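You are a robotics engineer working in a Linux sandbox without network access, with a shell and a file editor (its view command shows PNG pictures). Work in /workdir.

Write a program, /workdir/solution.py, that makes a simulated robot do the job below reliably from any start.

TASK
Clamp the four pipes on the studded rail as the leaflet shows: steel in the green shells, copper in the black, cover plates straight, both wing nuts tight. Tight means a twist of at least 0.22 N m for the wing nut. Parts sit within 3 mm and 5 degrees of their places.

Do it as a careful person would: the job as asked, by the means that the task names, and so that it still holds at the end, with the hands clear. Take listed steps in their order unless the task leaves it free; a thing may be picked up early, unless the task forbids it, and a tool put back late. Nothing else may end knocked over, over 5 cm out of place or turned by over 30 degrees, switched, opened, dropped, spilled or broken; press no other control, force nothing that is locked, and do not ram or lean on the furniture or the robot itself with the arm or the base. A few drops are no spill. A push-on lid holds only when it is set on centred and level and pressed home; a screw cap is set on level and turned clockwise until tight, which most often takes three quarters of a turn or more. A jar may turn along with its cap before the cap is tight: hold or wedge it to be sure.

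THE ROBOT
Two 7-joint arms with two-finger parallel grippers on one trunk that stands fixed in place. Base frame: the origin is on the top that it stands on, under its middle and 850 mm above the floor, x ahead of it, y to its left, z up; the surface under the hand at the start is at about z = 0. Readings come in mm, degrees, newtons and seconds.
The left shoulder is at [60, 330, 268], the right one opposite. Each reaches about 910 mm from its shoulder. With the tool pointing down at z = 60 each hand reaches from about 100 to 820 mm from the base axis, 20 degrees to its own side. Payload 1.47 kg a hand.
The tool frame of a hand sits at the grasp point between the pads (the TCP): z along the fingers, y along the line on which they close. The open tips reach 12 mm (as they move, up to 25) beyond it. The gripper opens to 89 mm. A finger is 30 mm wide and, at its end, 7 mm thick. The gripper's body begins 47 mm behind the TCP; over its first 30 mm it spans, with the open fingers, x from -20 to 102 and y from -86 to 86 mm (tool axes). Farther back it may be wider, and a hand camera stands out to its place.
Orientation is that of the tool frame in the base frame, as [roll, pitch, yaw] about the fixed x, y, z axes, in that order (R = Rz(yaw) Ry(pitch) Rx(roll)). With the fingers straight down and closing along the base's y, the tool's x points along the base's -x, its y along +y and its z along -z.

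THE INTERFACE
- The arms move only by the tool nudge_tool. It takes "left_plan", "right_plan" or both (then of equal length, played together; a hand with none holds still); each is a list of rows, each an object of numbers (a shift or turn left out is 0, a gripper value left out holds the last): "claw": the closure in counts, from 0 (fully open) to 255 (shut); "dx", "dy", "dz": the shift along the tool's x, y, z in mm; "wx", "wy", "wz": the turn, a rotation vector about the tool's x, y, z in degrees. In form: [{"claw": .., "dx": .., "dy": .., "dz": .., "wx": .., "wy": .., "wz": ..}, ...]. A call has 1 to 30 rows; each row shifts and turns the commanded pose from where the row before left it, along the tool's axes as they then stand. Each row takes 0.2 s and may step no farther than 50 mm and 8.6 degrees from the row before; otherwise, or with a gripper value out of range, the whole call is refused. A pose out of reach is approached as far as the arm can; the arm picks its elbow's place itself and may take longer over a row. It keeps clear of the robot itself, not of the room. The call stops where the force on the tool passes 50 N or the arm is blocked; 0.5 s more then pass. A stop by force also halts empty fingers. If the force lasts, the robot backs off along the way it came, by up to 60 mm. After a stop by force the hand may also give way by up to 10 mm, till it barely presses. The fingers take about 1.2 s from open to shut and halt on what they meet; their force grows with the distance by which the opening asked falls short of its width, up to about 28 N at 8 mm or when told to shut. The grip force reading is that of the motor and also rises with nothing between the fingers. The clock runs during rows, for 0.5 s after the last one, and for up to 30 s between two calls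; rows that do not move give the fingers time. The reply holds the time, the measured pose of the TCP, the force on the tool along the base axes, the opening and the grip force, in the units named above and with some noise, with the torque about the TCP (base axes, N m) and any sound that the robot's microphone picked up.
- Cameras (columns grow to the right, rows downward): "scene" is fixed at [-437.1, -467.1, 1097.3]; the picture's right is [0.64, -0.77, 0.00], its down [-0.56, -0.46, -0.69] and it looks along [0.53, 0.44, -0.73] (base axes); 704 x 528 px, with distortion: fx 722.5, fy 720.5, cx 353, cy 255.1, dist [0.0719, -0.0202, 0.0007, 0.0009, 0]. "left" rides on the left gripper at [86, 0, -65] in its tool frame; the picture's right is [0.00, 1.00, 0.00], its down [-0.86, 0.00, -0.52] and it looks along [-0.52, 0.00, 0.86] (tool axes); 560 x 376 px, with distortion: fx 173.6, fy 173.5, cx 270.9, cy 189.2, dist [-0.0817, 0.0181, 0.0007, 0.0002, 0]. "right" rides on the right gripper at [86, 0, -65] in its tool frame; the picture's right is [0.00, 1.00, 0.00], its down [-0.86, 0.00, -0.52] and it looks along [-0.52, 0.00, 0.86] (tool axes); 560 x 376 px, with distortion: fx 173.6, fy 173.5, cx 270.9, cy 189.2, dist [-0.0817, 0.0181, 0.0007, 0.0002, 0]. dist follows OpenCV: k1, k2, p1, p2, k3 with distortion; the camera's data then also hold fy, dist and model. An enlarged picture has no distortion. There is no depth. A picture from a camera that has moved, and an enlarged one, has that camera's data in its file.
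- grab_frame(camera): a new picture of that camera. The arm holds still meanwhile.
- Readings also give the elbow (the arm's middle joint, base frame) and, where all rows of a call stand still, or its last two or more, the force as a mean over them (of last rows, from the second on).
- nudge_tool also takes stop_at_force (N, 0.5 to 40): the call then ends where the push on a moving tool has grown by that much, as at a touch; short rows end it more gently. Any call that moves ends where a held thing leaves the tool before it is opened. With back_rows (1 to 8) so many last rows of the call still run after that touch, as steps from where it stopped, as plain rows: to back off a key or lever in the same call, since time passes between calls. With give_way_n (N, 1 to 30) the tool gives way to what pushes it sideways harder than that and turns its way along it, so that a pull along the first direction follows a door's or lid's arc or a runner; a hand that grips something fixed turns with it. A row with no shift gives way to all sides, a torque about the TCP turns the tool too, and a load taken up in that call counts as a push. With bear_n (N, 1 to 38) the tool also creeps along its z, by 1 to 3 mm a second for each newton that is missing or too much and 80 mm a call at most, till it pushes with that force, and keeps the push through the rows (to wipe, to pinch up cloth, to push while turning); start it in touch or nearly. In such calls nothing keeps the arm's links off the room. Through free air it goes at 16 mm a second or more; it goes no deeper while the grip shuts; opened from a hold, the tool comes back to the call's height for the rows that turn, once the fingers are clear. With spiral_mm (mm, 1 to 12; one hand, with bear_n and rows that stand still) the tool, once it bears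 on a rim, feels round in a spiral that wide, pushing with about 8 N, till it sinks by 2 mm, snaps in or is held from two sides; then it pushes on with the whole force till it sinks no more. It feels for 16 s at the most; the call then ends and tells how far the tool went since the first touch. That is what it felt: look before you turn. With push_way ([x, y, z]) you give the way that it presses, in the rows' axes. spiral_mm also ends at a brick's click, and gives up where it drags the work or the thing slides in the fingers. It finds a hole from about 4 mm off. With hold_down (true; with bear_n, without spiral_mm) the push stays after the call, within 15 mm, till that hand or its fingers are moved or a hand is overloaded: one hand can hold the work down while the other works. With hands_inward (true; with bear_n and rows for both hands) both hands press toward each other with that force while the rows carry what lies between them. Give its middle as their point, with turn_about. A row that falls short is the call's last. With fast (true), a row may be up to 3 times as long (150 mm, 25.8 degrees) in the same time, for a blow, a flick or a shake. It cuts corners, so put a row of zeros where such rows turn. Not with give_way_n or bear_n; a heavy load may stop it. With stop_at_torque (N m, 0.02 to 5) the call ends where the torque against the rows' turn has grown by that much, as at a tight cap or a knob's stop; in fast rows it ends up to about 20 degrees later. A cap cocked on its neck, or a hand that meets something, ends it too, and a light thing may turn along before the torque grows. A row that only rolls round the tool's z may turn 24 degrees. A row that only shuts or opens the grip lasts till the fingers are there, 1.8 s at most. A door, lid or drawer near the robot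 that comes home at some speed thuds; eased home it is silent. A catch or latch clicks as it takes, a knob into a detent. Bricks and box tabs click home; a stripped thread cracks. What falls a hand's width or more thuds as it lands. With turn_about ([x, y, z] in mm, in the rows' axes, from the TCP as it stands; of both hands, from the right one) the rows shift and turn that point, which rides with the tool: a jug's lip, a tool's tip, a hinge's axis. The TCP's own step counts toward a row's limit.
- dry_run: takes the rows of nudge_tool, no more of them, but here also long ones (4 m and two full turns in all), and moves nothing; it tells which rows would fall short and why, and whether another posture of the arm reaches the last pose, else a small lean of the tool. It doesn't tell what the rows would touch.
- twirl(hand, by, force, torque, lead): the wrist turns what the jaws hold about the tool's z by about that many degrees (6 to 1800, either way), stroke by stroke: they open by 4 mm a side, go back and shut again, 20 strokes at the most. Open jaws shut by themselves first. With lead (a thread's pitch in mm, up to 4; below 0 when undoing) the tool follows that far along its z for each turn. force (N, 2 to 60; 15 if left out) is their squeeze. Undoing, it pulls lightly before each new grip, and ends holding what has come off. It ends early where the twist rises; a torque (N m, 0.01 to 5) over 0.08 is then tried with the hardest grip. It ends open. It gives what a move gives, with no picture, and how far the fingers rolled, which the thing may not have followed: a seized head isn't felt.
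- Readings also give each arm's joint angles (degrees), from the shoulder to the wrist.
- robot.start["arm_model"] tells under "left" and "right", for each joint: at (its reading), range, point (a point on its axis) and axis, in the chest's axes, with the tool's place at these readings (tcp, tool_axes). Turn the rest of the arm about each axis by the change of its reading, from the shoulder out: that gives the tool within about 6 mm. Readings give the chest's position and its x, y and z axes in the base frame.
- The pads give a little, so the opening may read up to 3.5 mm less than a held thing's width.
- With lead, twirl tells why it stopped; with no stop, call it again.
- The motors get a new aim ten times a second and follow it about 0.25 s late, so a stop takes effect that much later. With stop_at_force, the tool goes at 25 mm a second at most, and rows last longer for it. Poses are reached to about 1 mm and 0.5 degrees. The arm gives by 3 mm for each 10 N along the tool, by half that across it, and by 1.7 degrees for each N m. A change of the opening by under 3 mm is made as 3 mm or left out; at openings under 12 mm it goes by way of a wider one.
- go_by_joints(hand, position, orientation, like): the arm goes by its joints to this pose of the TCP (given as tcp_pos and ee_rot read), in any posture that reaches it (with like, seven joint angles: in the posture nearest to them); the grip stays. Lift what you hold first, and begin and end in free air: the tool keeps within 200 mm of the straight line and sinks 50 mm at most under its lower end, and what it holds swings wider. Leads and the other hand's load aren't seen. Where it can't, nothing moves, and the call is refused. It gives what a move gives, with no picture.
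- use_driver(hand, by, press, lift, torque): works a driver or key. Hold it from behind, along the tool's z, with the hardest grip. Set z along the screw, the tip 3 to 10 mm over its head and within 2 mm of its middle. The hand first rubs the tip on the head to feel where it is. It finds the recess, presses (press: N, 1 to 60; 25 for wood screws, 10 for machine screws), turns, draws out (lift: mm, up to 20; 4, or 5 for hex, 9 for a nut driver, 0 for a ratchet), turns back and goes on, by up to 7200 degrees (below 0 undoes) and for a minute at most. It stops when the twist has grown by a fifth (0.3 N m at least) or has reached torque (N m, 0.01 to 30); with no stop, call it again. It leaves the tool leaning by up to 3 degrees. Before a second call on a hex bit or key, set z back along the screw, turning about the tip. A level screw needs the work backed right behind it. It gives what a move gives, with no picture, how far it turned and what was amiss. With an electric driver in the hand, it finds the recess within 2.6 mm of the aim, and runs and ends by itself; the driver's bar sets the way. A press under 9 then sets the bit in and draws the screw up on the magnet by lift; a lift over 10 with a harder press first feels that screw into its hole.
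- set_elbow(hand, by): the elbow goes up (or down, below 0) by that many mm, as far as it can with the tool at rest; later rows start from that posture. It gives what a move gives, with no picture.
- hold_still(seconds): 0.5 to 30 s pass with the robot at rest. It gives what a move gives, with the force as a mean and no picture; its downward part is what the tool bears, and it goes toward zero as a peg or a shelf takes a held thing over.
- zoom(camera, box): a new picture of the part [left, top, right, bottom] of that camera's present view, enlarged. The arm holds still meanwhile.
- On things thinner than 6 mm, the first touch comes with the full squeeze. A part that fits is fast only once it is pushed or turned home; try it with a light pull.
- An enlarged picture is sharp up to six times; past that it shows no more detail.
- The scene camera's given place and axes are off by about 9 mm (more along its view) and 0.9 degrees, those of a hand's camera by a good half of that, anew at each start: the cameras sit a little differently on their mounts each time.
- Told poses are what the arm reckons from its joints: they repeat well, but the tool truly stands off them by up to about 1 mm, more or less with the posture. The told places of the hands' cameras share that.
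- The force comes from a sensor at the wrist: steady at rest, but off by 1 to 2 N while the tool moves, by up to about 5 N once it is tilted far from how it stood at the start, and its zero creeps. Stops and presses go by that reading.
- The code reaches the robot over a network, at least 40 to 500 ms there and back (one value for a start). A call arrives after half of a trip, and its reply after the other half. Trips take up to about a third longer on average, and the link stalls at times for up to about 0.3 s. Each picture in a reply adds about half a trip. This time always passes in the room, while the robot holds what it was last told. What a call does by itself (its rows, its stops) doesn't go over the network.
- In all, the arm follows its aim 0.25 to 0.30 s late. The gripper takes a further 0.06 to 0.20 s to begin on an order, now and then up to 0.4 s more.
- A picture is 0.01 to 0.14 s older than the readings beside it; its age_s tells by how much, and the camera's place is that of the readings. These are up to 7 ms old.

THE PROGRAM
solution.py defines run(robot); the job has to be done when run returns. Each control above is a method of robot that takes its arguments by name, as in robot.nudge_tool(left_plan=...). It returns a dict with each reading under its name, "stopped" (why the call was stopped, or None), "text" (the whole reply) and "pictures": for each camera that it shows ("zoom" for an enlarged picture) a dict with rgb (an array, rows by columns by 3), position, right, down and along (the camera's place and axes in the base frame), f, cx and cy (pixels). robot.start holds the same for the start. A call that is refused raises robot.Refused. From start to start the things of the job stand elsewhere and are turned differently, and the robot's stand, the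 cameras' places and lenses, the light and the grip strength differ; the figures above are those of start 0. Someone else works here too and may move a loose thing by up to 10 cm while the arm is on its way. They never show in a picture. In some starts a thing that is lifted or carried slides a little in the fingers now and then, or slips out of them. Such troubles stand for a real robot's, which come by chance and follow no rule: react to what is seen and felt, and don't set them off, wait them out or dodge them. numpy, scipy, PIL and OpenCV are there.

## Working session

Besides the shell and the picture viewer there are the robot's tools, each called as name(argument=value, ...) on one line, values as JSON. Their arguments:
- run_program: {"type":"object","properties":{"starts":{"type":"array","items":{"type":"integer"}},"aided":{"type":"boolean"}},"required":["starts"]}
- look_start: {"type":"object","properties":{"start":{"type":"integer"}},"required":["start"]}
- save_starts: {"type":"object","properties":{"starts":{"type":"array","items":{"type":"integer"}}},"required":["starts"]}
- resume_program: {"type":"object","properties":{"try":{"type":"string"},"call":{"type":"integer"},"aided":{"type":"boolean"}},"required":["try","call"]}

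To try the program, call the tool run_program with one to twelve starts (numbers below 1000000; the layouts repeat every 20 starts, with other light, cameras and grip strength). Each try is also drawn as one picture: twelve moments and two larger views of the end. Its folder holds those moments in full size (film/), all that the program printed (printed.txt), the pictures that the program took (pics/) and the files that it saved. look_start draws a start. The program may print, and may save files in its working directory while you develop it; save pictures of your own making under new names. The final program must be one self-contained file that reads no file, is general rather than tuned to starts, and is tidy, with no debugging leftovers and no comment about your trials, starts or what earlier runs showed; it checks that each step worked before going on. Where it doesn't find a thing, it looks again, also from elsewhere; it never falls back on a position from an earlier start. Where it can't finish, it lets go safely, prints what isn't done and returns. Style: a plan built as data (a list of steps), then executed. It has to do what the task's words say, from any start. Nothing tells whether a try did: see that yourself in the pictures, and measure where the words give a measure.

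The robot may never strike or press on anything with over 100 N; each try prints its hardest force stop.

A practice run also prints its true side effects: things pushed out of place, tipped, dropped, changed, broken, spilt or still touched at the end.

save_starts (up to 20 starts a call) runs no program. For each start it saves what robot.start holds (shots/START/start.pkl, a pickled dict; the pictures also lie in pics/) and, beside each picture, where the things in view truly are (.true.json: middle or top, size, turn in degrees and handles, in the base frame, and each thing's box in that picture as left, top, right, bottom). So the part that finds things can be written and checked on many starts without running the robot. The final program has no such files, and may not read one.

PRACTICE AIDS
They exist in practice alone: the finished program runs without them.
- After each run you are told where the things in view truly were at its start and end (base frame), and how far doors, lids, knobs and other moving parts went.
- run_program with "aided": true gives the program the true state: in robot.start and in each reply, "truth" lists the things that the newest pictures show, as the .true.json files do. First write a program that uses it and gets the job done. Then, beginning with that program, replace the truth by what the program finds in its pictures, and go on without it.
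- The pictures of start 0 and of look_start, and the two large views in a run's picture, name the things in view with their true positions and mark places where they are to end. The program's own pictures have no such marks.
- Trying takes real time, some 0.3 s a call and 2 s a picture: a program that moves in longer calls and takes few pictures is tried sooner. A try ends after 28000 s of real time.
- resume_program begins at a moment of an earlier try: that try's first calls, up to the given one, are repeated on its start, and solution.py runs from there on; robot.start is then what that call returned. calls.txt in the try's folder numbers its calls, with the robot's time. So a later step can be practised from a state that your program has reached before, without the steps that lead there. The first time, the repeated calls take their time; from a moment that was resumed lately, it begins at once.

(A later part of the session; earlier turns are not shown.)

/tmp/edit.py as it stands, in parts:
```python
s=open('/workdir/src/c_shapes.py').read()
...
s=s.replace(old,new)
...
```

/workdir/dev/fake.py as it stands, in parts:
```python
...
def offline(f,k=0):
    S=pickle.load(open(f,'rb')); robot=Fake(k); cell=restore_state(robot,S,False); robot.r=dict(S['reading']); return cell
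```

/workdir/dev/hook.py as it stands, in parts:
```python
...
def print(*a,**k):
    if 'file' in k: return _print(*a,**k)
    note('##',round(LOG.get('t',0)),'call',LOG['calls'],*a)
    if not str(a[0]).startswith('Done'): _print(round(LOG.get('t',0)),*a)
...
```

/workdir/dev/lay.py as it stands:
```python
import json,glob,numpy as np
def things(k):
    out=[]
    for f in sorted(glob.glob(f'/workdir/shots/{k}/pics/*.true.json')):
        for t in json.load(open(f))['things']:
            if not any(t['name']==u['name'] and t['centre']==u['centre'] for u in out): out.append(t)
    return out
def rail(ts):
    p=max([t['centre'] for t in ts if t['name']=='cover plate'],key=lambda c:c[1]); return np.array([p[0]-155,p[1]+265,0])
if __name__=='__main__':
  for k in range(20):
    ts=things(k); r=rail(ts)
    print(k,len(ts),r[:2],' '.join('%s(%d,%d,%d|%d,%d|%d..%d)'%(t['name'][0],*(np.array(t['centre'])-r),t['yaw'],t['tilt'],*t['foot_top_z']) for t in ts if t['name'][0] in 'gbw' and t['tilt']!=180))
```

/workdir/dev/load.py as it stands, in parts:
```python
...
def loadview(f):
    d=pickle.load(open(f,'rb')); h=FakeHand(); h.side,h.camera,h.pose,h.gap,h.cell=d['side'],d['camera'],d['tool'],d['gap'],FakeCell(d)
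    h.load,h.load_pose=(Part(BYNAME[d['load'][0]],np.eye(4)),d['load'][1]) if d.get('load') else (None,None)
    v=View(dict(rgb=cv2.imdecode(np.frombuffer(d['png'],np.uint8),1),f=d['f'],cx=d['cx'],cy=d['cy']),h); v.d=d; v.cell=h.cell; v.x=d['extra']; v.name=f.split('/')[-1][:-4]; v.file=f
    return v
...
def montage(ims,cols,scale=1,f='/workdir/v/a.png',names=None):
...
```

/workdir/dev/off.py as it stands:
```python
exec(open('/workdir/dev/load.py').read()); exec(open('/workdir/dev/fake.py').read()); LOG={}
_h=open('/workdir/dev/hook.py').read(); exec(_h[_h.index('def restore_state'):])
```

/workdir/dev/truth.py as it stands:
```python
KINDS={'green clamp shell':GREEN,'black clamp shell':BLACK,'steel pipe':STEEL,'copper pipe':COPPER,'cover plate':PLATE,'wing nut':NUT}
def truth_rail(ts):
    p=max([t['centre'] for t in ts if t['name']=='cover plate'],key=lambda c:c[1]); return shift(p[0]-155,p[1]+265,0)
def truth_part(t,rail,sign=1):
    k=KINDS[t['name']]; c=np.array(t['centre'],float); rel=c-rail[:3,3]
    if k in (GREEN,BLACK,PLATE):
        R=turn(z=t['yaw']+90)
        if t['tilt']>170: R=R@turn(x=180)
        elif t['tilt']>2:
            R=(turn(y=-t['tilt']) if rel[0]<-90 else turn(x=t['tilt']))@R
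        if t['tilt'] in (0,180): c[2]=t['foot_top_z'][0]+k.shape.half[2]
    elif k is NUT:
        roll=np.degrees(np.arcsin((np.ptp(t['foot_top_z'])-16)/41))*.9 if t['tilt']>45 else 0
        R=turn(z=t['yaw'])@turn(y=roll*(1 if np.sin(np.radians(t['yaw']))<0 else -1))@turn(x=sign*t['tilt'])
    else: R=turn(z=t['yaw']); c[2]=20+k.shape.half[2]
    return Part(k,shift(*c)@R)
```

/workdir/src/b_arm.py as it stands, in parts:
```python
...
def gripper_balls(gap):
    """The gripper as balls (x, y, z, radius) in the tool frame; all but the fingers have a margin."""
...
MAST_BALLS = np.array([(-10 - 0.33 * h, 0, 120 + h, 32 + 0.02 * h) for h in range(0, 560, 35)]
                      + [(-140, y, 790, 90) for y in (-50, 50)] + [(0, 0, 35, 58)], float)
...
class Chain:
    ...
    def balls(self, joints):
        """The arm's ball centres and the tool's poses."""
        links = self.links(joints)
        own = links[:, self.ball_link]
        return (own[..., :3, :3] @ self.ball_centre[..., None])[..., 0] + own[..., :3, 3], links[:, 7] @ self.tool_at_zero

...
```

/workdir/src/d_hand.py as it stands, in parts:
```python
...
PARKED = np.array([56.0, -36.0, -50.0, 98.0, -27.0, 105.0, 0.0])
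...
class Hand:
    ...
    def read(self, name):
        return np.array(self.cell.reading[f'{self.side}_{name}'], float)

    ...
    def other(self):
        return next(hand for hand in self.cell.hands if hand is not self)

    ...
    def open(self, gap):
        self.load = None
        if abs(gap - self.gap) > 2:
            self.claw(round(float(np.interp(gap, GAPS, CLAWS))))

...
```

```bash
cd /workdir && for s in 52 54; do grep -B4 -A1 "left the tool" runs/022_start$s/moves.txt | cut -c1-200; done; echo; grep -B9 -A1 "did not come\|did not get hold\|not where" runs/022_start{45,48,52,54}/log.txt -h | cut -c1-190
```

```text
91 148 r nudge [ 41.  -3.  16. 118.   1.  65. 146.] [309.4  50.6 239.1] 24.8 [ 0.3 -0.2 -2.1] 
92 150 r go_by [ 44.  14.  20.  91.  -5.  76. 121.] [327.9 143.1 288. ] 24.8 [ 0.1  0.1 -1.8] 
93 152 r go_by [ 88.  33.   9.  44. -35. 126.  46.] [168.9 165.7 408.6] 24.8 [ 0.6  0.  -2.5] 
94 154 r go_by [ 54.  52.  20.  63. -18.  67.  71.] [340.1 289.8  97.5] 24.8 [ 0.   0.1 -1.9] 
95 157 r nudge stop_a [ 54.  54.  20.  65. -18.  63.  71.] [340.6 292.6  68.4] 0.0 [-0.1  0.5  0.1] stopped in row 7 (right hand): the held thing left the tool; the commanded pose is now the measured 
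96 158 r go_by [64. 44. 13. 48. -9. 88. 74.] [283.1 292.6 264.7] 0.0 [-0.2  0.4 -0.2] 
--
232 412 l go_by [-21. -22.  -2. 159.  -1.  43. 156.] [342.1 450.6 113.8] 32.9 [ 0.8 -0.2  0.7] 
234 414 l nudge stop_a [-22. -16.  -2. 162.  -1.  34. 156.] [338.7 450.3  77.8] 32.9 [ 0.4 -0.2  0.6] 
235 417 l nudge stop_a [-22.  -9.  -2. 162.  -1.  27. 156.] [339.6 450.7  48.6] 32.9 [ 0.8 -0.1  0.5] 
236 418 l nudge [-22.  -9.  -2. 162.  -1.  27. 157.] [340.  453.1  49. ] 17.9 [0.3 5.4 0.6] 
237 420 l nudge [-22. -19.  -1. 161.  -1.  38. 156.] [339.6 451.   93.9] 0.0 [ 0.7 -0.2  0.4] stopped in row 3 (left hand): the held thing left the tool; the commanded pose is now the measured one
238 421 l go_by [-39. -34.  14. 143.   8.  70. 150.] [346.3 450.2 250.7] 0.0 [ 0.8 -0.4  0.4] 
81 120 r nudge [-19. -25. 101. 136.  36.  44. 147.] [113.5  85.6  81.7] 30.0 [0.2 0.  0.1] 
82 120 r go_by [-19. -25. 101. 136.  36.  44. 147.] [113.5  85.6  81.7] 30.0 [0.2 0.  0.1] 
83 120 r go_by [-19. -25. 101. 136.  36.  44. 147.] [113.5  85.6  81.7] 30.0 [0.2 0.  0.1] 
84 120 r go_by [-19. -25. 101. 136.  36.  44. 147.] [113.5  85.6  81.7] 30.0 [0.2 0.  0.1] 
85 122 r go_by [-28. -26. 100. 120.  33.  59. 118.] [148.1 143.6 162.3] 0.0 [2.  0.7 2.7] stopped (right hand): the held thing left the tool; the commanded pose is now the measured one
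86 123 r go_by [-24. -25.  94. 109.  27.  71. 121.] [141.1 156.5 239.6] 0.0 [ 0.1  0.  -0.1] 
--
299 535 r nudge bear_n [ 101.   55.  -58.   55.   44.   89. -123.] [235.9 312.2 213.5] 30.0 [-0.4  0.  -0.3] 
300 536 r nudge bear_n [ 104.   61.  -72.   54.   57.   94. -126.] [235.9 312.  211.9] 30.0 [-0.6 -0.2 -0.4] 
301 537 r nudge bear_n [ 104.   61.  -72.   54.   57.   94. -126.] [235.9 312.  212.2] 30.0 [-0.3 -0.1 -0.4] 
302 538 r nudge [  98.   59.  -70.   43.   55.  100. -122.] [236.7 311.5 257.1] 30.0 [ 0.4  0.  -0.7] 
303 540 r go_by [ 92.  52. -69.  46.  50. 102. -98.] [320.3 255.1 313. ] 0.0 [ 3.7 -3.1  2.6] stopped (right hand): the held thing left the tool; the commanded pose is now the measured one
304 541 r go_by [ 91.  42. -44.  65.  28.  83. -99.] [331.5 246.4 239.8] 0.0 [-0.1  0.1  0. ] 

    move 142 {'bear_n': 4} [  0.6   0.  -22.3] F [ 0.5 -0.4 -0.3] T [0.06 0.06 0.  ] 3.4s 
    move 143 {'bear_n': 4} [ -0.1  -0.5 -43.8] F [-0.7  1.1  4.7] T [0.12 0.14 0.  ] 6.8s 
  release at [  0.2 -63.1 143.1] [-0.7  1.1  4.7]
  rail ['v050_measuremounted-l-green'] [285.6 100.4  -0. ] -0.0 q 0.37
  on rail v050_measuremounted-l-green [-0.  -0.3  0.   0.  -0.   0.3] q 0.69 err [-0.5  0.5  0.1] (yaw -90.0 tilt 180)
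## 265 call 146 Done: green shell, grooves down, on the right stud
 take 146 black shell [  28.2 -163.2   19.2] right FINAL w 30.0 o 38 at [-0.1  0.   0.5] lean 15 -> 15 goal [  0.2  62.5 159.2] tip 0
  identify ['v051_remeasure-r-black'] [  28. -163.   19.] -> [  27.7 -163.9   19.2] yaw 111.0 up [-0. -0.  1.] q 0.68 err [1.1 0.1 0.2] (yaw -159.0 tilt 0)
    move 151 {'stop_at_force': 5} [ -2.7   6.8 -26.4] F [-0.5 -0.7 -0.6] T [ 0.1  -0.07 -0.03] 2.6s stopped in row 8 (right hand): the force on the tool changed by as muc
## 278 call 152 black shell, grooves up, on the left stud: the fingers did not get hold of the black shell
 take 152 black shell [  27.7 -163.9   19.2] right FINAL w 30.0 o 38 at [-0.1  0.   0.5] lean 15 -> 15 goal [  0.2  62.5 159.2] tip 0
--
 take 55 green shell [-124.3 -407.     9. ] left FINAL w 30.0 o 38 at [0.  0.  3.5] lean 0 -> 0 goal [ -0.1  62.5 125. ] tip 0
  identify ['v042_remeasure-l-green'] [-124. -407.    9.] -> [-121.1 -406.1    9. ] yaw 91.6 up [-0. -0.  1.] q 0.78 err [ 0.5  0.  -0. ] (yaw -179.0 tilt 0)
  gap 30.0 force [-0.2  0.2  0.2] [-0.4  0.  -0.1  0.   0.   0. ]
  in hand 43 [-0.   0.2 -0.3] [-1.  -0.1  0.3] gap 30.0 err [-0.3  0.  -0. ] (yaw -179.0 tilt 0)
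  in hand 44 [-0.   0.  -0.3] [-1.3 -0.1  0.6] gap 30.0 err [-0.4 -0.2 -0.5] (yaw 90.0 tilt 0)
    move 70 {'bear_n': 4} [ -0.2  -0.1 -19.9] F [-0.2  0.2 -0.3] T [-0.02 -0.03  0.01] 3.3s 
    move 71 {'bear_n': 4} [  0.4  -0.2 -11.2] F [-0.3  0.6 -0.3] T [ 0.   -0.03  0.01] 3.7s stopped in row 9 (left hand): the arm was blocked (arm near the robot'
    move 72 {'bear_n': 4} [ 0.2  0.2 -0.7] F [-0.2  0.1 -0.3] T [-0.01 -0.03  0.01] 1.3s stopped in row 2 (left hand): the arm was blocked (arm near the robot'
    move 73 {'bear_n': 4} [  0.5   0.4 -24.5] F [ 0.9  0.2 -0.8] T [-0.04 -0.01  0.01] 6.0s stopped in row 26 (left hand): the arm was blocked (arm near the robot
## 103 call 73 green shell, grooves up, on the left stud: the green shell did not come to its seat
  in hand 45 [-0.1  0.1 -0.3] [-1.3 -0.   0.4] gap 30.0 err [-0.1 -0.2  0.3] (yaw -178.0 tilt 0)
--
  rail ['v035_measuremounted-r-green'] [286.2  49.5  -0. ] 0.2 q 0.35
  on rail v035_measuremounted-r-green [-0.6  0.  -0.   0.  -0.  -0.2] q 0.57 err [ 0.7 -0.9 -0. ] (yaw 90.0 tilt 0)
## 122 call 78 Done: green shell, grooves up, on the right stud
 take 78 steel pipe [ 57.  245.8  32.5] right FINAL w 25.0 o 41 at [ 0.   0.  -5.8] lean 0 -> 0 goal [ 24.    0.1 134.1] tip 0
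  identify ['v036_remeasure-r-steel'] [ 57. 246.  33.] -> [ 55.9 240.4  32.5] yaw 2.7 up [0. 0. 1.] q 0.68 err [ 1.3 -5.2  0.5] (yaw 0.0 tilt 0)
  gap 25.5 force [ 1.   8.2 -0.3] [ 0.6  0.   1.   0.  -0.1  0. ]
  in hand 36 [0. 0. 0.] [0. 0. 0.] gap 25.5 err [ 1.2 -1.3 -0.5] (yaw 0.0 tilt 5)
  in hand 36 [0. 0. 0.] [0. 0. 0.] gap 24.8 err [ 0.1 -1.1  4. ] (yaw -90.0 tilt 17)
    move 90 {'bear_n': 4} [ 0.2  0.1 -3.5] F [-0.2 -0.3  1.5] T [ 0.2  -0.01  0.02] 3.2s 
## 146 call 90 far steel pipe: the steel pipe did not come to its seat
  in hand 36 [0. 0. 0.] [0. 0. 0.] gap 24.8 err [ 0.8 -1.2  3.3] (yaw 3.0 tilt 14)
--
  gap 17.9 force [3.  0.1 0.8] [-0.1  0.   0.2  0.  -0.1  0. ]
    move 261 {'stop_at_force': 3} [ 0.  -0.2 -2.7] F [-0.2 -0.2  0.5] T [0.09 0.1  0.03] 1.4s stopped in row 3 (left hand): the force on the tool changed by as much
  release at [-19.7   1.8 166.2] [-0.2 -0.2  0.5]
  rail ['v068_measuremounted-l-copper'] [284.9  50.9  -0. ] -0.1 q 0.32
  on rail v068_measuremounted-l-copper [ 1.7  0.2  0.  -0.  -0.   0.2] q 1.37 err [-0.6  1.1  0.2] (yaw -90.0 tilt 44)
## 457 call 264 Done: near copper pipe
 take 264 black shell [  55.1 -391.4   19.3] right FINAL w 68.0 o 84 at [0. 0. 2.] lean 0 -> 0 goal [ -0.2  62.5 173.7] tip 180
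  identify ['v069_remeasure-r-black'] [  55. -391.   19.] -> [  55.2 -390.5   19.2] yaw -0.0 up [-0.  0. -1.] q 0.83 err [-0.3 -1.1  0.2] (yaw -90.0 tilt 180)
    move 270 {'stop_at_force': 5} [  1.3   0.  -25.9] F [-0.3  0.2  1.8] T [ 0.01 -0.1   0.02] 2.6s stopped in row 8 (right hand): the force on the tool changed by as muc
## 474 call 271 black shell, grooves down, on the left stud: the fingers did not get hold of the black shell
 take 271 black shell [  55.2 -390.5   19.2] right FINAL w 68.0 o 84 at [0. 0. 2.] lean 0 -> 0 goal [ -0.2  62.5 173.7] tip 180
  identify ['v070_remeasure-r-black'] [  55. -390.   19.] -> [  67.8 -376.    47.8] yaw -19.7 up [-0.98 -0.17 -0.04] q -0.36 err [-56.7  -5.6  28.8] (yaw -94.0 tilt 180)
## 479 call 273 black shell, grooves down, on the left stud: the black shell is not where it was
  identify ['v072_examine-r-black'] [ 130. -372.   20.] -> [ 124.6 -370.9   19.2] yaw -3.8 up [-0.  0. -1.] q 0.53 err [ 0.1 -0.5  0.2] (yaw -94.0 tilt 180)
--
 take 284 cover plate [ 153.6 -329.8   23.5] right FINAL w 30.0 o 46 at [ 0.   0.  -2.4] lean 0 -> 0 goal [  0.4  62.5 183.3] tip 0
  identify ['v080_remeasure-r-cover'] [ 154. -330.   23.] -> [ 154.3 -330.    23.5] yaw 179.9 up [-0.  0.  1.] q 0.60 err [ 0.2 -0.6 -0.5] (yaw -90.0 tilt 0)
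  gap 30.0 force [-0.1  0.1  0.3] [-0.3  0.  -0.   0.   0.   0. ]
  in hand 81 [0.  0.2 0.2] [-0.7  0.   0.3] gap 30.0 err [ 0.2 -0.1 -0.5] (yaw -90.0 tilt 0)
  in hand 82 [ 0.  -0.4  0.1] [-0.8  0.   0.7] gap 30.0 err [ 1.4 -0.8  1.1] (yaw 89.0 tilt 0)
    move 298 {'bear_n': 4} [ -0.5  -0.2 -11. ] F [ 0.1 -0.1 -0.5] T [ 0.    0.02 -0.01] 3.1s 
    move 299 {'bear_n': 4} [ 0.3  0.4 -0.8] F [-0.4  0.  -0.3] T [-0.01  0.04 -0.01] 1.2s 
    move 300 {'bear_n': 4} [ 0.  -0.2 -1.6] F [-0.6 -0.2 -0.4] T [ 0.02 -0.01 -0.01] 1.2s 
    move 301 {'bear_n': 4} [0.  0.  0.3] F [-0.3 -0.1 -0.4] T [ 0.01 -0.01 -0.01] 0.9s 
## 537 call 301 cover plate on the left stud: the cover plate did not come to its seat
    move 303 {} [ 83.6 -56.4  55.9] F [ 3.7 -3.1  2.6] T [ 0.3   0.35 -0.01] 1.8s stopped (right hand): the held thing left the tool; the commanded pose
```

```bash
cd /workdir && sed -n '/^6[6-9] /p;/^7[0-5] /p' runs/022_start48/moves.txt | cut -c1-230; echo; sed -n '/^29[4-9] /p' runs/022_start54/moves.txt | cut -c1-200; echo; sed -n '/^14[89] /p;/^15[0-2] /p' runs/022_start45/moves.txt | cut -c1-140;  echo; sed -n '/^26[7-9] /p;/^27[0-1] /p' runs/022_start52/moves.txt | cut -c1-140; grep -A14 "^ take 7[0-9] green\|^ take 6[0-9] green" runs/022_start54/log.txt | cut -c1-180 | head -40
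```

```text
66 86 l go_by [ 66. -37.  -2. 139. -23.  77. -57.] [269.9  93.8 310.4] 30.0 [-0.1 -0.2 -0.5] 
67 88 l go_by [  77.  -90.  -33.  155.  -36.  111. -118.] [234.3 311.8 245.6] 30.0 [-0.1  0.  -0.5] 
69 89 l nudge [  76.  -91.  -34.  156.  -37.  110. -118.] [234.4 311.6 237.2] 30.0 [-0.1  0.1 -0.1] 
70 92 l nudge bear_n [  74.  -93.  -37.  160.  -39.  109. -118.] [234.2 311.5 217.3] 30.0 [-0.2  0.2 -0.3] 
71 96 l nudge bear_n [  57.  -82.  -34.  163.  -33.   97. -133.] [234.6 311.3 206.1] 30.0 [-0.3  0.6 -0.3] stopped in row 9 (left hand): the arm was blocked (arm near the robot's body); the commanded pose is now the measured one
72 97 l nudge bear_n [  62.  -86.  -36.  162.  -36.  100. -128.] [234.8 311.5 205.4] 30.0 [-0.2  0.1 -0.3] stopped in row 2 (left hand): the arm was blocked (arm near the robot's body); the commanded pose is now the measured one
73 103 l nudge bear_n [  76.  -98.  -45.  163.  -46.  111. -116.] [235.3 311.9 180.9] 30.0 [ 0.9  0.2 -0.8] stopped in row 26 (left hand): the arm was blocked (arm near the robot's body); the commanded pose is now the measured one
74 105 l nudge [  81.  -91.  -36.  153.  -36.  113. -115.] [234.7 311.8 245.8] 30.0 [-0.4  0.1 -0.2] 
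75 107 l go_by [ 79. -37. -15. 138. -17.  77. -61.] [245.4  78.1 294.3] 30.0 [ 0.   0.1 -0.4] 

294 525 r go_by [ 35. -12.   2. 106.   0.  86.  37.] [390.9 -80.3 371.2] 30.0 [ 0.2  0.1 -0.6] 
295 529 r go_by [  70.   45.   11.   48.   -8.   87. -102.] [236.  312.2 251.4] 30.0 [ 0.  -0.2 -0.2] 
297 530 r nudge [  69.   44.   11.   55.   -8.   82. -101.] [236.1 312.  225.3] 30.0 [-0.2  0.1 -0.1] 
298 533 r nudge bear_n [  97.   50.  -45.   56.   33.   85. -119.] [235.6 311.8 214.3] 30.0 [ 0.1 -0.1 -0.5] 
299 535 r nudge bear_n [ 101.   55.  -58.   55.   44.   89. -123.] [235.9 312.2 213.5] 30.0 [-0.4  0.  -0.3] 

148 271 r go_by [ 54. -12. -16. 153.  19.  35.  91.] [321.8 -83.9 106.1] 37.5 [-0.3 -0.2 -0.3] 
150 274 r nudge stop_a [ 56.  -5. -16. 154.  26.  29.  86.] [318.4 -76.8  72.4] 37.5 [-0.5 -0.2 -0.3] 
151 276 r nudge stop_a [ 58.   0. -15. 153.  35.  25.  80.] [315.7 -70.   46. ] 37.5 [-0.5 -0.7 -0.6] stopped in row 8 (right hand): the for
152 278 r nudge [ 52. -12. -16. 153.  20.  36.  90.] [322.4 -84.8 106.7] 37.5 [-0.7 -0.2 -0.5] 

267 467 r go_by [ 19. -27. -24. 164. -16.  43. -80.] [ 340.8 -342.   101. ] 83.5 [ 0.2  0.3 -0.6] 
269 470 r nudge stop_a [ 20. -20. -26. 166. -16.  33. -81.] [ 340.3 -341.4   65.7] 83.5 [-0.2  0.5 -0.2] 
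270 473 r nudge stop_a [ 22. -13. -28. 167. -14.  25. -83.] [ 341.6 -341.4   39.8] 84.0 [-0.3  0.2  1.8] stopped in row 8 (right hand): the 
271 474 r nudge [ 19. -27. -24. 164. -16.  43. -80.] [ 340.1 -340.6  101. ] 83.5 [ 0.   0.4 -0.4] 
 take 66 green shell [-123.3 -163.6   10.2] right FINAL w 82.0 o 89 at [ 0.  -1.5  5.5] lean 19 -> 15 goal [ -0.4 -62.5 125. ] tip 0
  identify ['v038_remeasure-r-green'] [-123. -164.   10.] -> [-120.  -163.7   15.9] yaw 87.3 up [ 0.04 -0.45  0.89] q 0.35 err [ 1.9 -0.3  6.9] (yaw 180.0 tilt 0)
## 100 call 70 green shell, grooves up, on the right stud: the green shell needs another grip
 take 70 green shell [-120.  -163.7   15.9] right FINAL w 30.0 o 46 at [0.6 0.  2.3] lean 29 -> 15 goal [ -0.4 -62.5 125. ] tip 0
  identify ['v039_remeasure-r-green'] [-120. -164.   16.] -> [-120.8 -163.     9. ] yaw 89.4 up [0. 0. 1.] q 0.73 err [ 1.1  0.3 -0. ] (yaw 180.0 tilt 0)
## 106 call 74 green shell, grooves up, on the right stud: the green shell needs another grip
 take 74 green shell [-120.8 -163.     9. ] right FINAL w 30.0 o 46 at [0.  0.  3.5] lean 0 -> 0 goal [ -0.4 -62.5 125. ] tip 0
  identify ['v040_remeasure-r-green'] [-121. -163.    9.] -> [-122.  -163.6    9. ] yaw 89.4 up [-0.  0.  1.] q 0.73 err [-0.1 -0.3 -0. ] (yaw 180.0 tilt 0)
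  gap 30.0 force [ 0.4 -0.4  0.8] [-0.   0.  -0.2  0.  -0.1  0. ]
  in hand 41 [ 0.   0.3 -0. ] [-0.5  0.   0. ] gap 30.0 err [-0.1 -0.3 -0. ] (yaw 180.0 tilt 0)
REFUSED go_by_joints was refused: it found no way there; nothing moved {'hand': 'right', 'position': [235.5789744534104, 186.8308966044433, 245.0276592153234], 'like': [33.30760933
REFUSED go_by_joints was refused: it found no way there; nothing moved {'hand': 'right', 'position': [235.57897445340993, 186.83089660444307, 245.02765921532387], 'like': [46.09638
REFUSED go_by_joints was refused: it found no way there; nothing moved {'hand': 'right', 'position': [235.5789744534103, 186.83089660444313, 245.0276592153234], 'like': [23.4253920
    move 85 {} [34.6 58.  80.6] F [2.  0.7 2.7] T [-0.1   0.15  0.01] 2.2s stopped (right hand): the held thing left the tool; the commanded pose
## 122 call 85 green shell, grooves up, on the right stud: the green shell slipped out of the fingers
  identify ['v043_examine-r-green'] [ -96. -113.   20.] -> [ -96.3 -113.9   21. ] yaw 117.4 up [-0. -0.  1.] q 0.77 err [-0.4 -1.5  0. ] (yaw -152.0 tilt 0)
 take 88 green shell [ -96.3 -113.9   21. ] right FINAL w 82.0 o 89 at [0.  1.5 5.5] lean 15 -> 15 goal [ -0.4 -62.5 125. ] tip 0
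  identify ['v044_remeasure-r-green'] [ -96. -114.   21.] -> [ -95.5 -112.6   21. ] yaw 117.5 up [-0.  0.  1.] q 0.78 err [ 0.4 -0.3  0. ] (yaw -152.0 tilt 0)
  gap 82.0 force [ 0.1 -0.3  0.6] [0.5 0.  0.3 0.  0.  0. ]
  in hand 45 [ 0.2  0.7 -0. ] [-0.1  0.1 -0.4] gap 82.0 err [ 0.3 -0.1  0. ] (yaw -152.0 tilt 0)
  in hand 46 [ 0.1  0.5 -0.2] [-0.1 -0.  -0.2] gap 82.0 err [0.1 0.5 0.3] (yaw -90.0 tilt 1)
```

```bash
cd /workdir && cat > dev/tmp.py <<'E'
exec(open('/workdir/dev/load.py').read())
vs=[loadview(glob.glob(f)[0]) for f in ('runs/022_start52/v036*','runs/022_start52/v069*','runs/022_start52/v070*','runs/022_start45/v051*')]
montage([v.rgb for v in vs],2,names=[v.name for v in vs])
E
python3 dev/tmp.py
```

```text
(no output)
```

View /workdir/v/a.png

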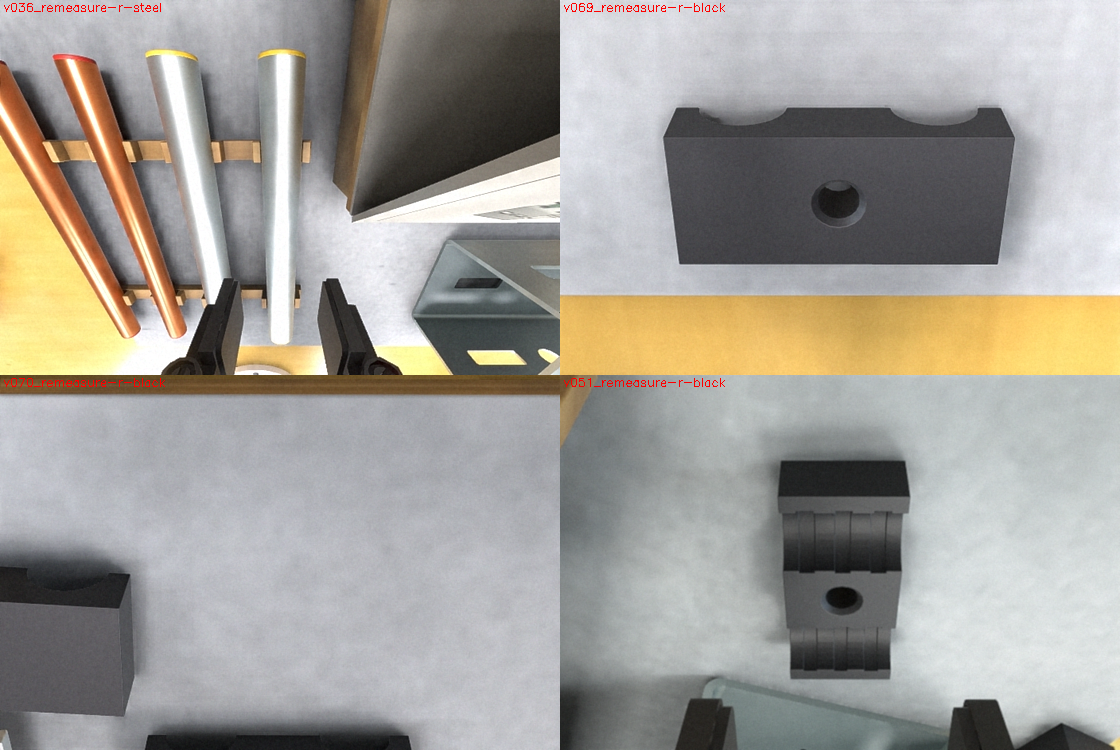

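```bash
cd /workdir && cat > dev/moves.py <<'E'
exec(open('/workdir/dev/off.py').read())
import re
def moves(run):
    out=[]
    for l in open(run+'/moves.txt'):
        m=re.match(r'(\d+) (\d+) (\w) ([^\[]*)\[([^\]]*)\] \[([^\]]*)\] (\S+) \[([^\]]*)\] ?(.*)',l)
        out.append(dict(call=int(m[1]),side=m[3],ctl=m[4],q=np.array(m[5].split(),float),p=np.array(m[6].split(),float),gap=float(m[7]),stop=m[9]))
    return out
def dists(h,q,gap):
    body=gripper_balls(gap); c,r=h.balls(np.array([q]),body); link=np.r_[h.chain.ball_link,np.full(len(body),7)]; m,far,near=link>1,link>4,link<3
    oc,orr=h.other.balls(PARKED[None],gripper_balls(40))
    def d(a,ar,b,br):
        D=np.linalg.norm(a[0][:,None]-b,axis=2)-ar[:,None]-br; i,j=np.unravel_index(D.argmin(),D.shape); return D.min(),i,j
    return d(c,r,oc[0],orr),d(c[:,m],r[m],MAST_BALLS[:,:3],MAST_BALLS[:,3]),d(c[:,far],r[far],c[0,near],r[near])
if __name__=='__main__':
  for run in sys.argv[1:]:
    cell=offline(sorted(glob.glob(run+'/s*choose.pkl'))[0]); last={}
    for m in moves(run):
        h=cell.hands[m['side']=='l']; o,ma,s=dists(h,m['q'],m['gap']); swing=abs(m['q'][2]-last.get(m['side'],m['q'])[2]) if 'nudge' in m['ctl'] else 0; last[m['side']]=m['q']
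        if min(o[0],ma[0],s[0])<36 or swing>8 or 'block' in m['stop']: print(run[-2:],m['call'],m['side'],m['ctl'][:10],m['q'].astype(int).tolist(),m['p'].round().astype(int).tolist(),'other %.0f/%d/%d mast %.0f/%d/%d self %.0f/%d/%d swing %d'%(*o,*ma,*s,swing),'BLOCKED'*('block' in m['stop']))
E
python3 dev/moves.py runs/022_start{45,48,52,54} | cut -c1-170 | head -70
```

```text
45 52 r nudge  [96, -50, -58, 166, -50, 58, -98] [240, -150, 92] other 396/67/7 mast 169/60/0 self 92/0/10 swing 12 
45 115 l go_by  [68, 42, 9, 77, -7, 62, -103] [240, -290, 110] other 22/114/4 mast 180/1/5 self 242/0/10 swing 0 
45 117 l nudge stop [67, 44, 9, 79, -8, 58, -102] [239, -289, 75] other 33/114/3 mast 178/1/5 self 241/0/10 swing 0 
45 118 l nudge stop [67, 47, 9, 80, -8, 54, -102] [239, -289, 45] other 32/114/2 mast 175/2/6 self 240/0/10 swing 0 
45 119 l nudge  [67, 47, 9, 80, -8, 54, -102] [239, -289, 45] other 32/114/2 mast 175/2/6 self 240/0/10 swing 0 
45 121 l nudge  [67, 43, 10, 79, -8, 59, -102] [239, -290, 90] other 27/114/3 mast 178/1/5 self 241/0/10 swing 1 
48 59 l go_by  [55, 16, 30, 122, -11, 45, 4] [110, -156, 101] other 28/67/4 mast 112/44/18 self 183/0/9 swing 0 
48 61 l nudge stop [58, 20, 26, 123, -13, 40, 5] [114, -157, 67] other 31/67/3 mast 109/51/18 self 182/0/10 swing 4 
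48 65 l nudge  [57, 18, 27, 123, -12, 42, 4] [114, -157, 82] other 33/67/3 mast 112/44/18 self 182/0/10 swing 3 
48 67 l go_by  [77, -90, -33, 155, -36, 111, -118] [234, 312, 246] other 490/7/7 mast 226/0/4 self 28/50/5 swing 0 
48 69 l nudge  [76, -91, -34, 156, -37, 110, -118] [234, 312, 237] other 488/7/7 mast 225/0/4 self 26/50/5 swing 1 
48 70 l nudge bear [74, -93, -37, 160, -39, 109, -118] [234, 312, 217] other 485/7/7 mast 222/0/4 self 13/50/5 swing 3 
48 71 l nudge bear [57, -82, -34, 163, -33, 97, -133] [235, 311, 206] other 461/7/7 mast 199/0/4 self 13/50/5 swing 3 BLOCKED
48 72 l nudge bear [62, -86, -36, 162, -36, 100, -128] [235, 312, 205] other 467/7/7 mast 205/0/4 self 16/50/5 swing 2 BLOCKED
48 73 l nudge bear [76, -98, -45, 163, -46, 111, -116] [235, 312, 181] other 488/7/7 mast 225/0/4 self 16/50/5 swing 9 BLOCKED
48 74 l nudge  [81, -91, -36, 153, -36, 113, -115] [235, 312, 246] other 496/7/7 mast 232/0/4 self 35/50/5 swing 9 
48 76 l go_by  [85, 16, -1, 123, 0, 41, -5] [114, -157, 82] other 27/67/3 mast 112/44/18 self 182/0/10 swing 0 
48 78 l nudge stop [85, 20, -1, 124, 0, 36, -5] [113, -157, 49] other 29/67/2 mast 104/53/18 self 180/0/10 swing 0 
48 79 l nudge stop [84, 22, -1, 124, 0, 35, -5] [114, -158, 37] other 36/67/2 mast 101/53/18 self 180/0/10 swing 0 
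48 80 l nudge  [84, 22, -1, 124, 0, 35, -5] [114, -158, 37] other 36/67/2 mast 99/53/18 self 180/0/10 swing 0 
48 81 l nudge  [84, 16, 0, 123, 0, 41, -5] [113, -158, 82] other 27/67/3 mast 110/44/18 self 182/0/10 swing 1 
48 83 l nudge  [84, 16, 0, 123, 0, 41, -5] [113, -158, 82] other 27/67/3 mast 108/44/18 self 182/0/10 swing 0 
48 93 l nudge  [76, -89, -36, 155, -38, 109, -119] [245, 312, 238] other 488/7/7 mast 225/0/4 self 34/50/5 swing 1 
48 94 l nudge bear [74, -91, -38, 159, -40, 107, -120] [244, 312, 217] other 485/7/7 mast 222/0/4 self 23/50/5 swing 2 
48 95 l nudge bear [70, -95, -46, 165, -47, 105, -121] [244, 312, 172] other 479/7/7 mast 216/0/4 self 22/50/5 swing 8 
48 96 l nudge bear [68, -96, -50, 168, -51, 104, -122] [244, 312, 153] other 476/7/7 mast 213/0/4 self 27/50/5 swing 4 
48 97 l nudge  [68, -96, -50, 168, -51, 104, -122] [244, 312, 152] other 476/7/7 mast 213/0/4 self 27/50/5 swing 0 
48 98 l nudge  [79, -91, -35, 154, -38, 112, -116] [244, 312, 244] other 493/7/7 mast 229/0/4 self 34/50/5 swing 15 
48 132 l nudge stop [-30, -75, 46, 165, 44, 86, -109] [258, 250, 164] other 372/15/7 mast 80/8/9 self 47/1/8 swing 11 
48 135 l nudge  [-34, -73, 35, 154, 34, 94, -109] [258, 250, 239] other 390/15/7 mast 87/8/10 self 41/43/7 swing 12 
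48 146 l go_by  [-17, -78, 39, 154, 23, 98, -92] [210, 243, 242] other 394/16/7 mast 98/9/9 self 18/43/7 swing 0 
48 147 l nudge stop [-12, -80, 49, 165, 33, 90, -90] [210, 244, 167] other 385/16/7 mast 100/9/8 self 29/44/7 swing 10 
48 148 l nudge bear [-11, -79, 51, 166, 34, 88, -89] [211, 244, 155] other 384/17/7 mast 101/9/8 self 35/47/7 swing 2 
48 149 l nudge  [-11, -79, 51, 166, 35, 88, -89] [211, 244, 154] other 384/17/7 mast 101/9/8 self 35/44/7 swing 0 
48 150 l nudge  [-12, -78, 47, 162, 31, 91, -89] [210, 236, 183] other 388/17/7 mast 101/9/8 self 25/44/7 swing 4 
48 151 l nudge  [-16, -77, 40, 154, 23, 97, -91] [211, 236, 241] other 395/16/7 mast 98/9/9 self 18/43/7 swing 7 
48 153 l nudge  [-16, -77, 40, 154, 23, 98, -91] [211, 236, 241] other 395/16/7 mast 98/9/9 self 9/43/7 swing 0 
48 164 l nudge  [-41, -78, 28, 159, 28, 96, -31] [234, 311, 233] other 358/12/7 mast 63/5/8 self 34/52/7 swing 1 
48 165 l nudge bear [-39, -79, 30, 163, 29, 94, -31] [235, 312, 214] other 363/12/7 mast 70/5/8 self 24/52/7 swing 2 
48 166 l nudge bear [-35, -80, 35, 170, 34, 89, -30] [235, 312, 171] other 374/12/7 mast 84/5/8 self 24/53/7 swing 5 
48 167 l nudge bear [-35, -80, 35, 170, 34, 88, -29] [235, 311, 168] other 374/12/7 mast 84/5/8 self 26/53/7 swing 0 
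48 168 l nudge  [-35, -80, 35, 170, 34, 88, -30] [234, 312, 167] other 374/12/7 mast 84/5/8 self 26/53/7 swing 0 
48 169 l nudge  [-39, -77, 26, 158, 26, 96, -30] [234, 311, 240] other 370/12/7 mast 74/5/8 self 40/52/7 swing 9 
48 206 r nudge  [97, 41, -26, 72, 2, 66, 77] [229, 311, 180] other 27/117/5 mast 127/8/9 self 246/0/10 swing 0 
48 207 r nudge  [97, 40, -26, 69, 1, 70, 77] [221, 311, 210] other 30/117/5 mast 129/8/9 self 248/0/10 swing 0 
48 208 r nudge  [96, 40, -25, 64, 1, 75, 77] [221, 311, 238] other 33/116/5 mast 132/8/10 self 251/0/10 swing 1 
48 210 r nudge  [96, 40, -25, 64, 1, 75, 77] [221, 311, 238] other 33/116/5 mast 132/8/10 self 251/0/10 swing 0 
52 43 l go_by  [68, 28, 14, 102, -8, 51, -8] [158, -232, 103] other 22/67/4 mast 170/10/7 self 215/0/10 swing 0 
52 45 l nudge stop [68, 31, 14, 104, -10, 47, -7] [157, -230, 68] other 19/67/3 mast 165/10/6 self 213/0/10 swing 0 
52 46 l nudge stop [69, 34, 13, 104, -11, 43, -6] [157, -230, 38] other 18/67/2 mast 161/10/6 self 213/0/10 swing 1 
52 47 l nudge  [69, 34, 13, 104, -11, 43, -6] [157, -230, 38] other 18/67/2 mast 161/10/6 self 213/0/10 swing 0 
52 49 l nudge  [68, 29, 14, 103, -9, 48, -7] [157, -230, 82] other 23/68/4 mast 168/10/7 self 214/0/10 swing 1 
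52 68 r nudge  [93, -39, -52, 165, -41, 50, -102] [242, -132, 93] other 383/67/7 mast 159/60/0 self 95/0/10 swing 9 
54 73 r go_by  [81, 19, 19, 117, -30, 68, 34] [77, 108, 96] other 28/23/7 mast 50/109/1 self 193/0/10 swing 0 
54 77 r nudge stop [-22, -26, 106, 137, 39, 43, 145] [113, 86, 67] other 140/70/4 mast 45/46/18 self 106/1/8 swing 11 
54 78 r nudge stop [-29, -30, 114, 136, 45, 40, 141] [114, 86, 37] other 136/70/3 mast 29/10/7 self 111/1/8 swing 8 
54 79 r nudge  [-29, -30, 114, 136, 45, 40, 141] [114, 86, 37] other 136/70/3 mast 29/10/7 self 111/1/8 swing 0 
54 81 r nudge  [-19, -25, 101, 136, 36, 44, 147] [114, 86, 82] other 135/70/4 mast 58/10/8 self 109/1/8 swing 13 
54 92 r nudge stop [40, 16, 45, 134, -44, 34, -88] [129, 132, 70] other 80/60/2 mast 33/107/0 self 142/0/9 swing 8 
54 93 r nudge stop [42, 21, 40, 132, -52, 33, -82] [136, 135, 41] other 80/60/2 mast 35/107/18 self 151/0/9 swing 5 
54 94 r nudge  [42, 21, 40, 132, -52, 33, -82] [136, 135, 41] other 83/60/2 mast 35/107/18 self 151/0/9 swing 0 
54 124 l nudge  [-25, -67, 31, 155, 29, 89, -102] [259, 250, 239] other 407/8/7 mast 125/8/10 self 53/43/7 swing 10 
54 135 l go_by  [-17, -78, 39, 154, 23, 97, -94] [212, 245, 241] other 394/16/7 mast 98/9/9 self 22/43/7 swing 0 
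54 136 l nudge stop [-12, -79, 49, 165, 33, 89, -91] [212, 245, 166] other 386/16/7 mast 101/9/8 self 31/44/7 swing 10 
54 137 l nudge bear [-11, -79, 51, 166, 34, 88, -90] [211, 245, 154] other 384/17/7 mast 101/9/8 self 35/47/7 swing 2 
54 138 l nudge  [-10, -79, 51, 167, 34, 88, -90] [211, 245, 154] other 387/17/7 mast 105/9/8 self 34/47/7 swing 0 
54 139 l nudge  [-12, -78, 47, 162, 30, 91, -89] [211, 237, 182] other 388/17/7 mast 101/9/8 self 24/44/7 swing 4 
54 140 l nudge  [-16, -77, 39, 154, 23, 97, -92] [212, 237, 241] other 398/67/7 mast 101/9/9 self 19/43/7 swing 8 
54 142 l nudge  [-16, -77, 40, 154, 23, 97, -92] [212, 237, 240] other 395/16/7 mast 98/9/9 self 12/43/7 swing 1 
54 200 r go_by  [118, 19, -24, 124, -38, 34, -114] [80, 200, 95] other 35/24/7 mast 36/10/8 self 180/0/10 swing 0 
```

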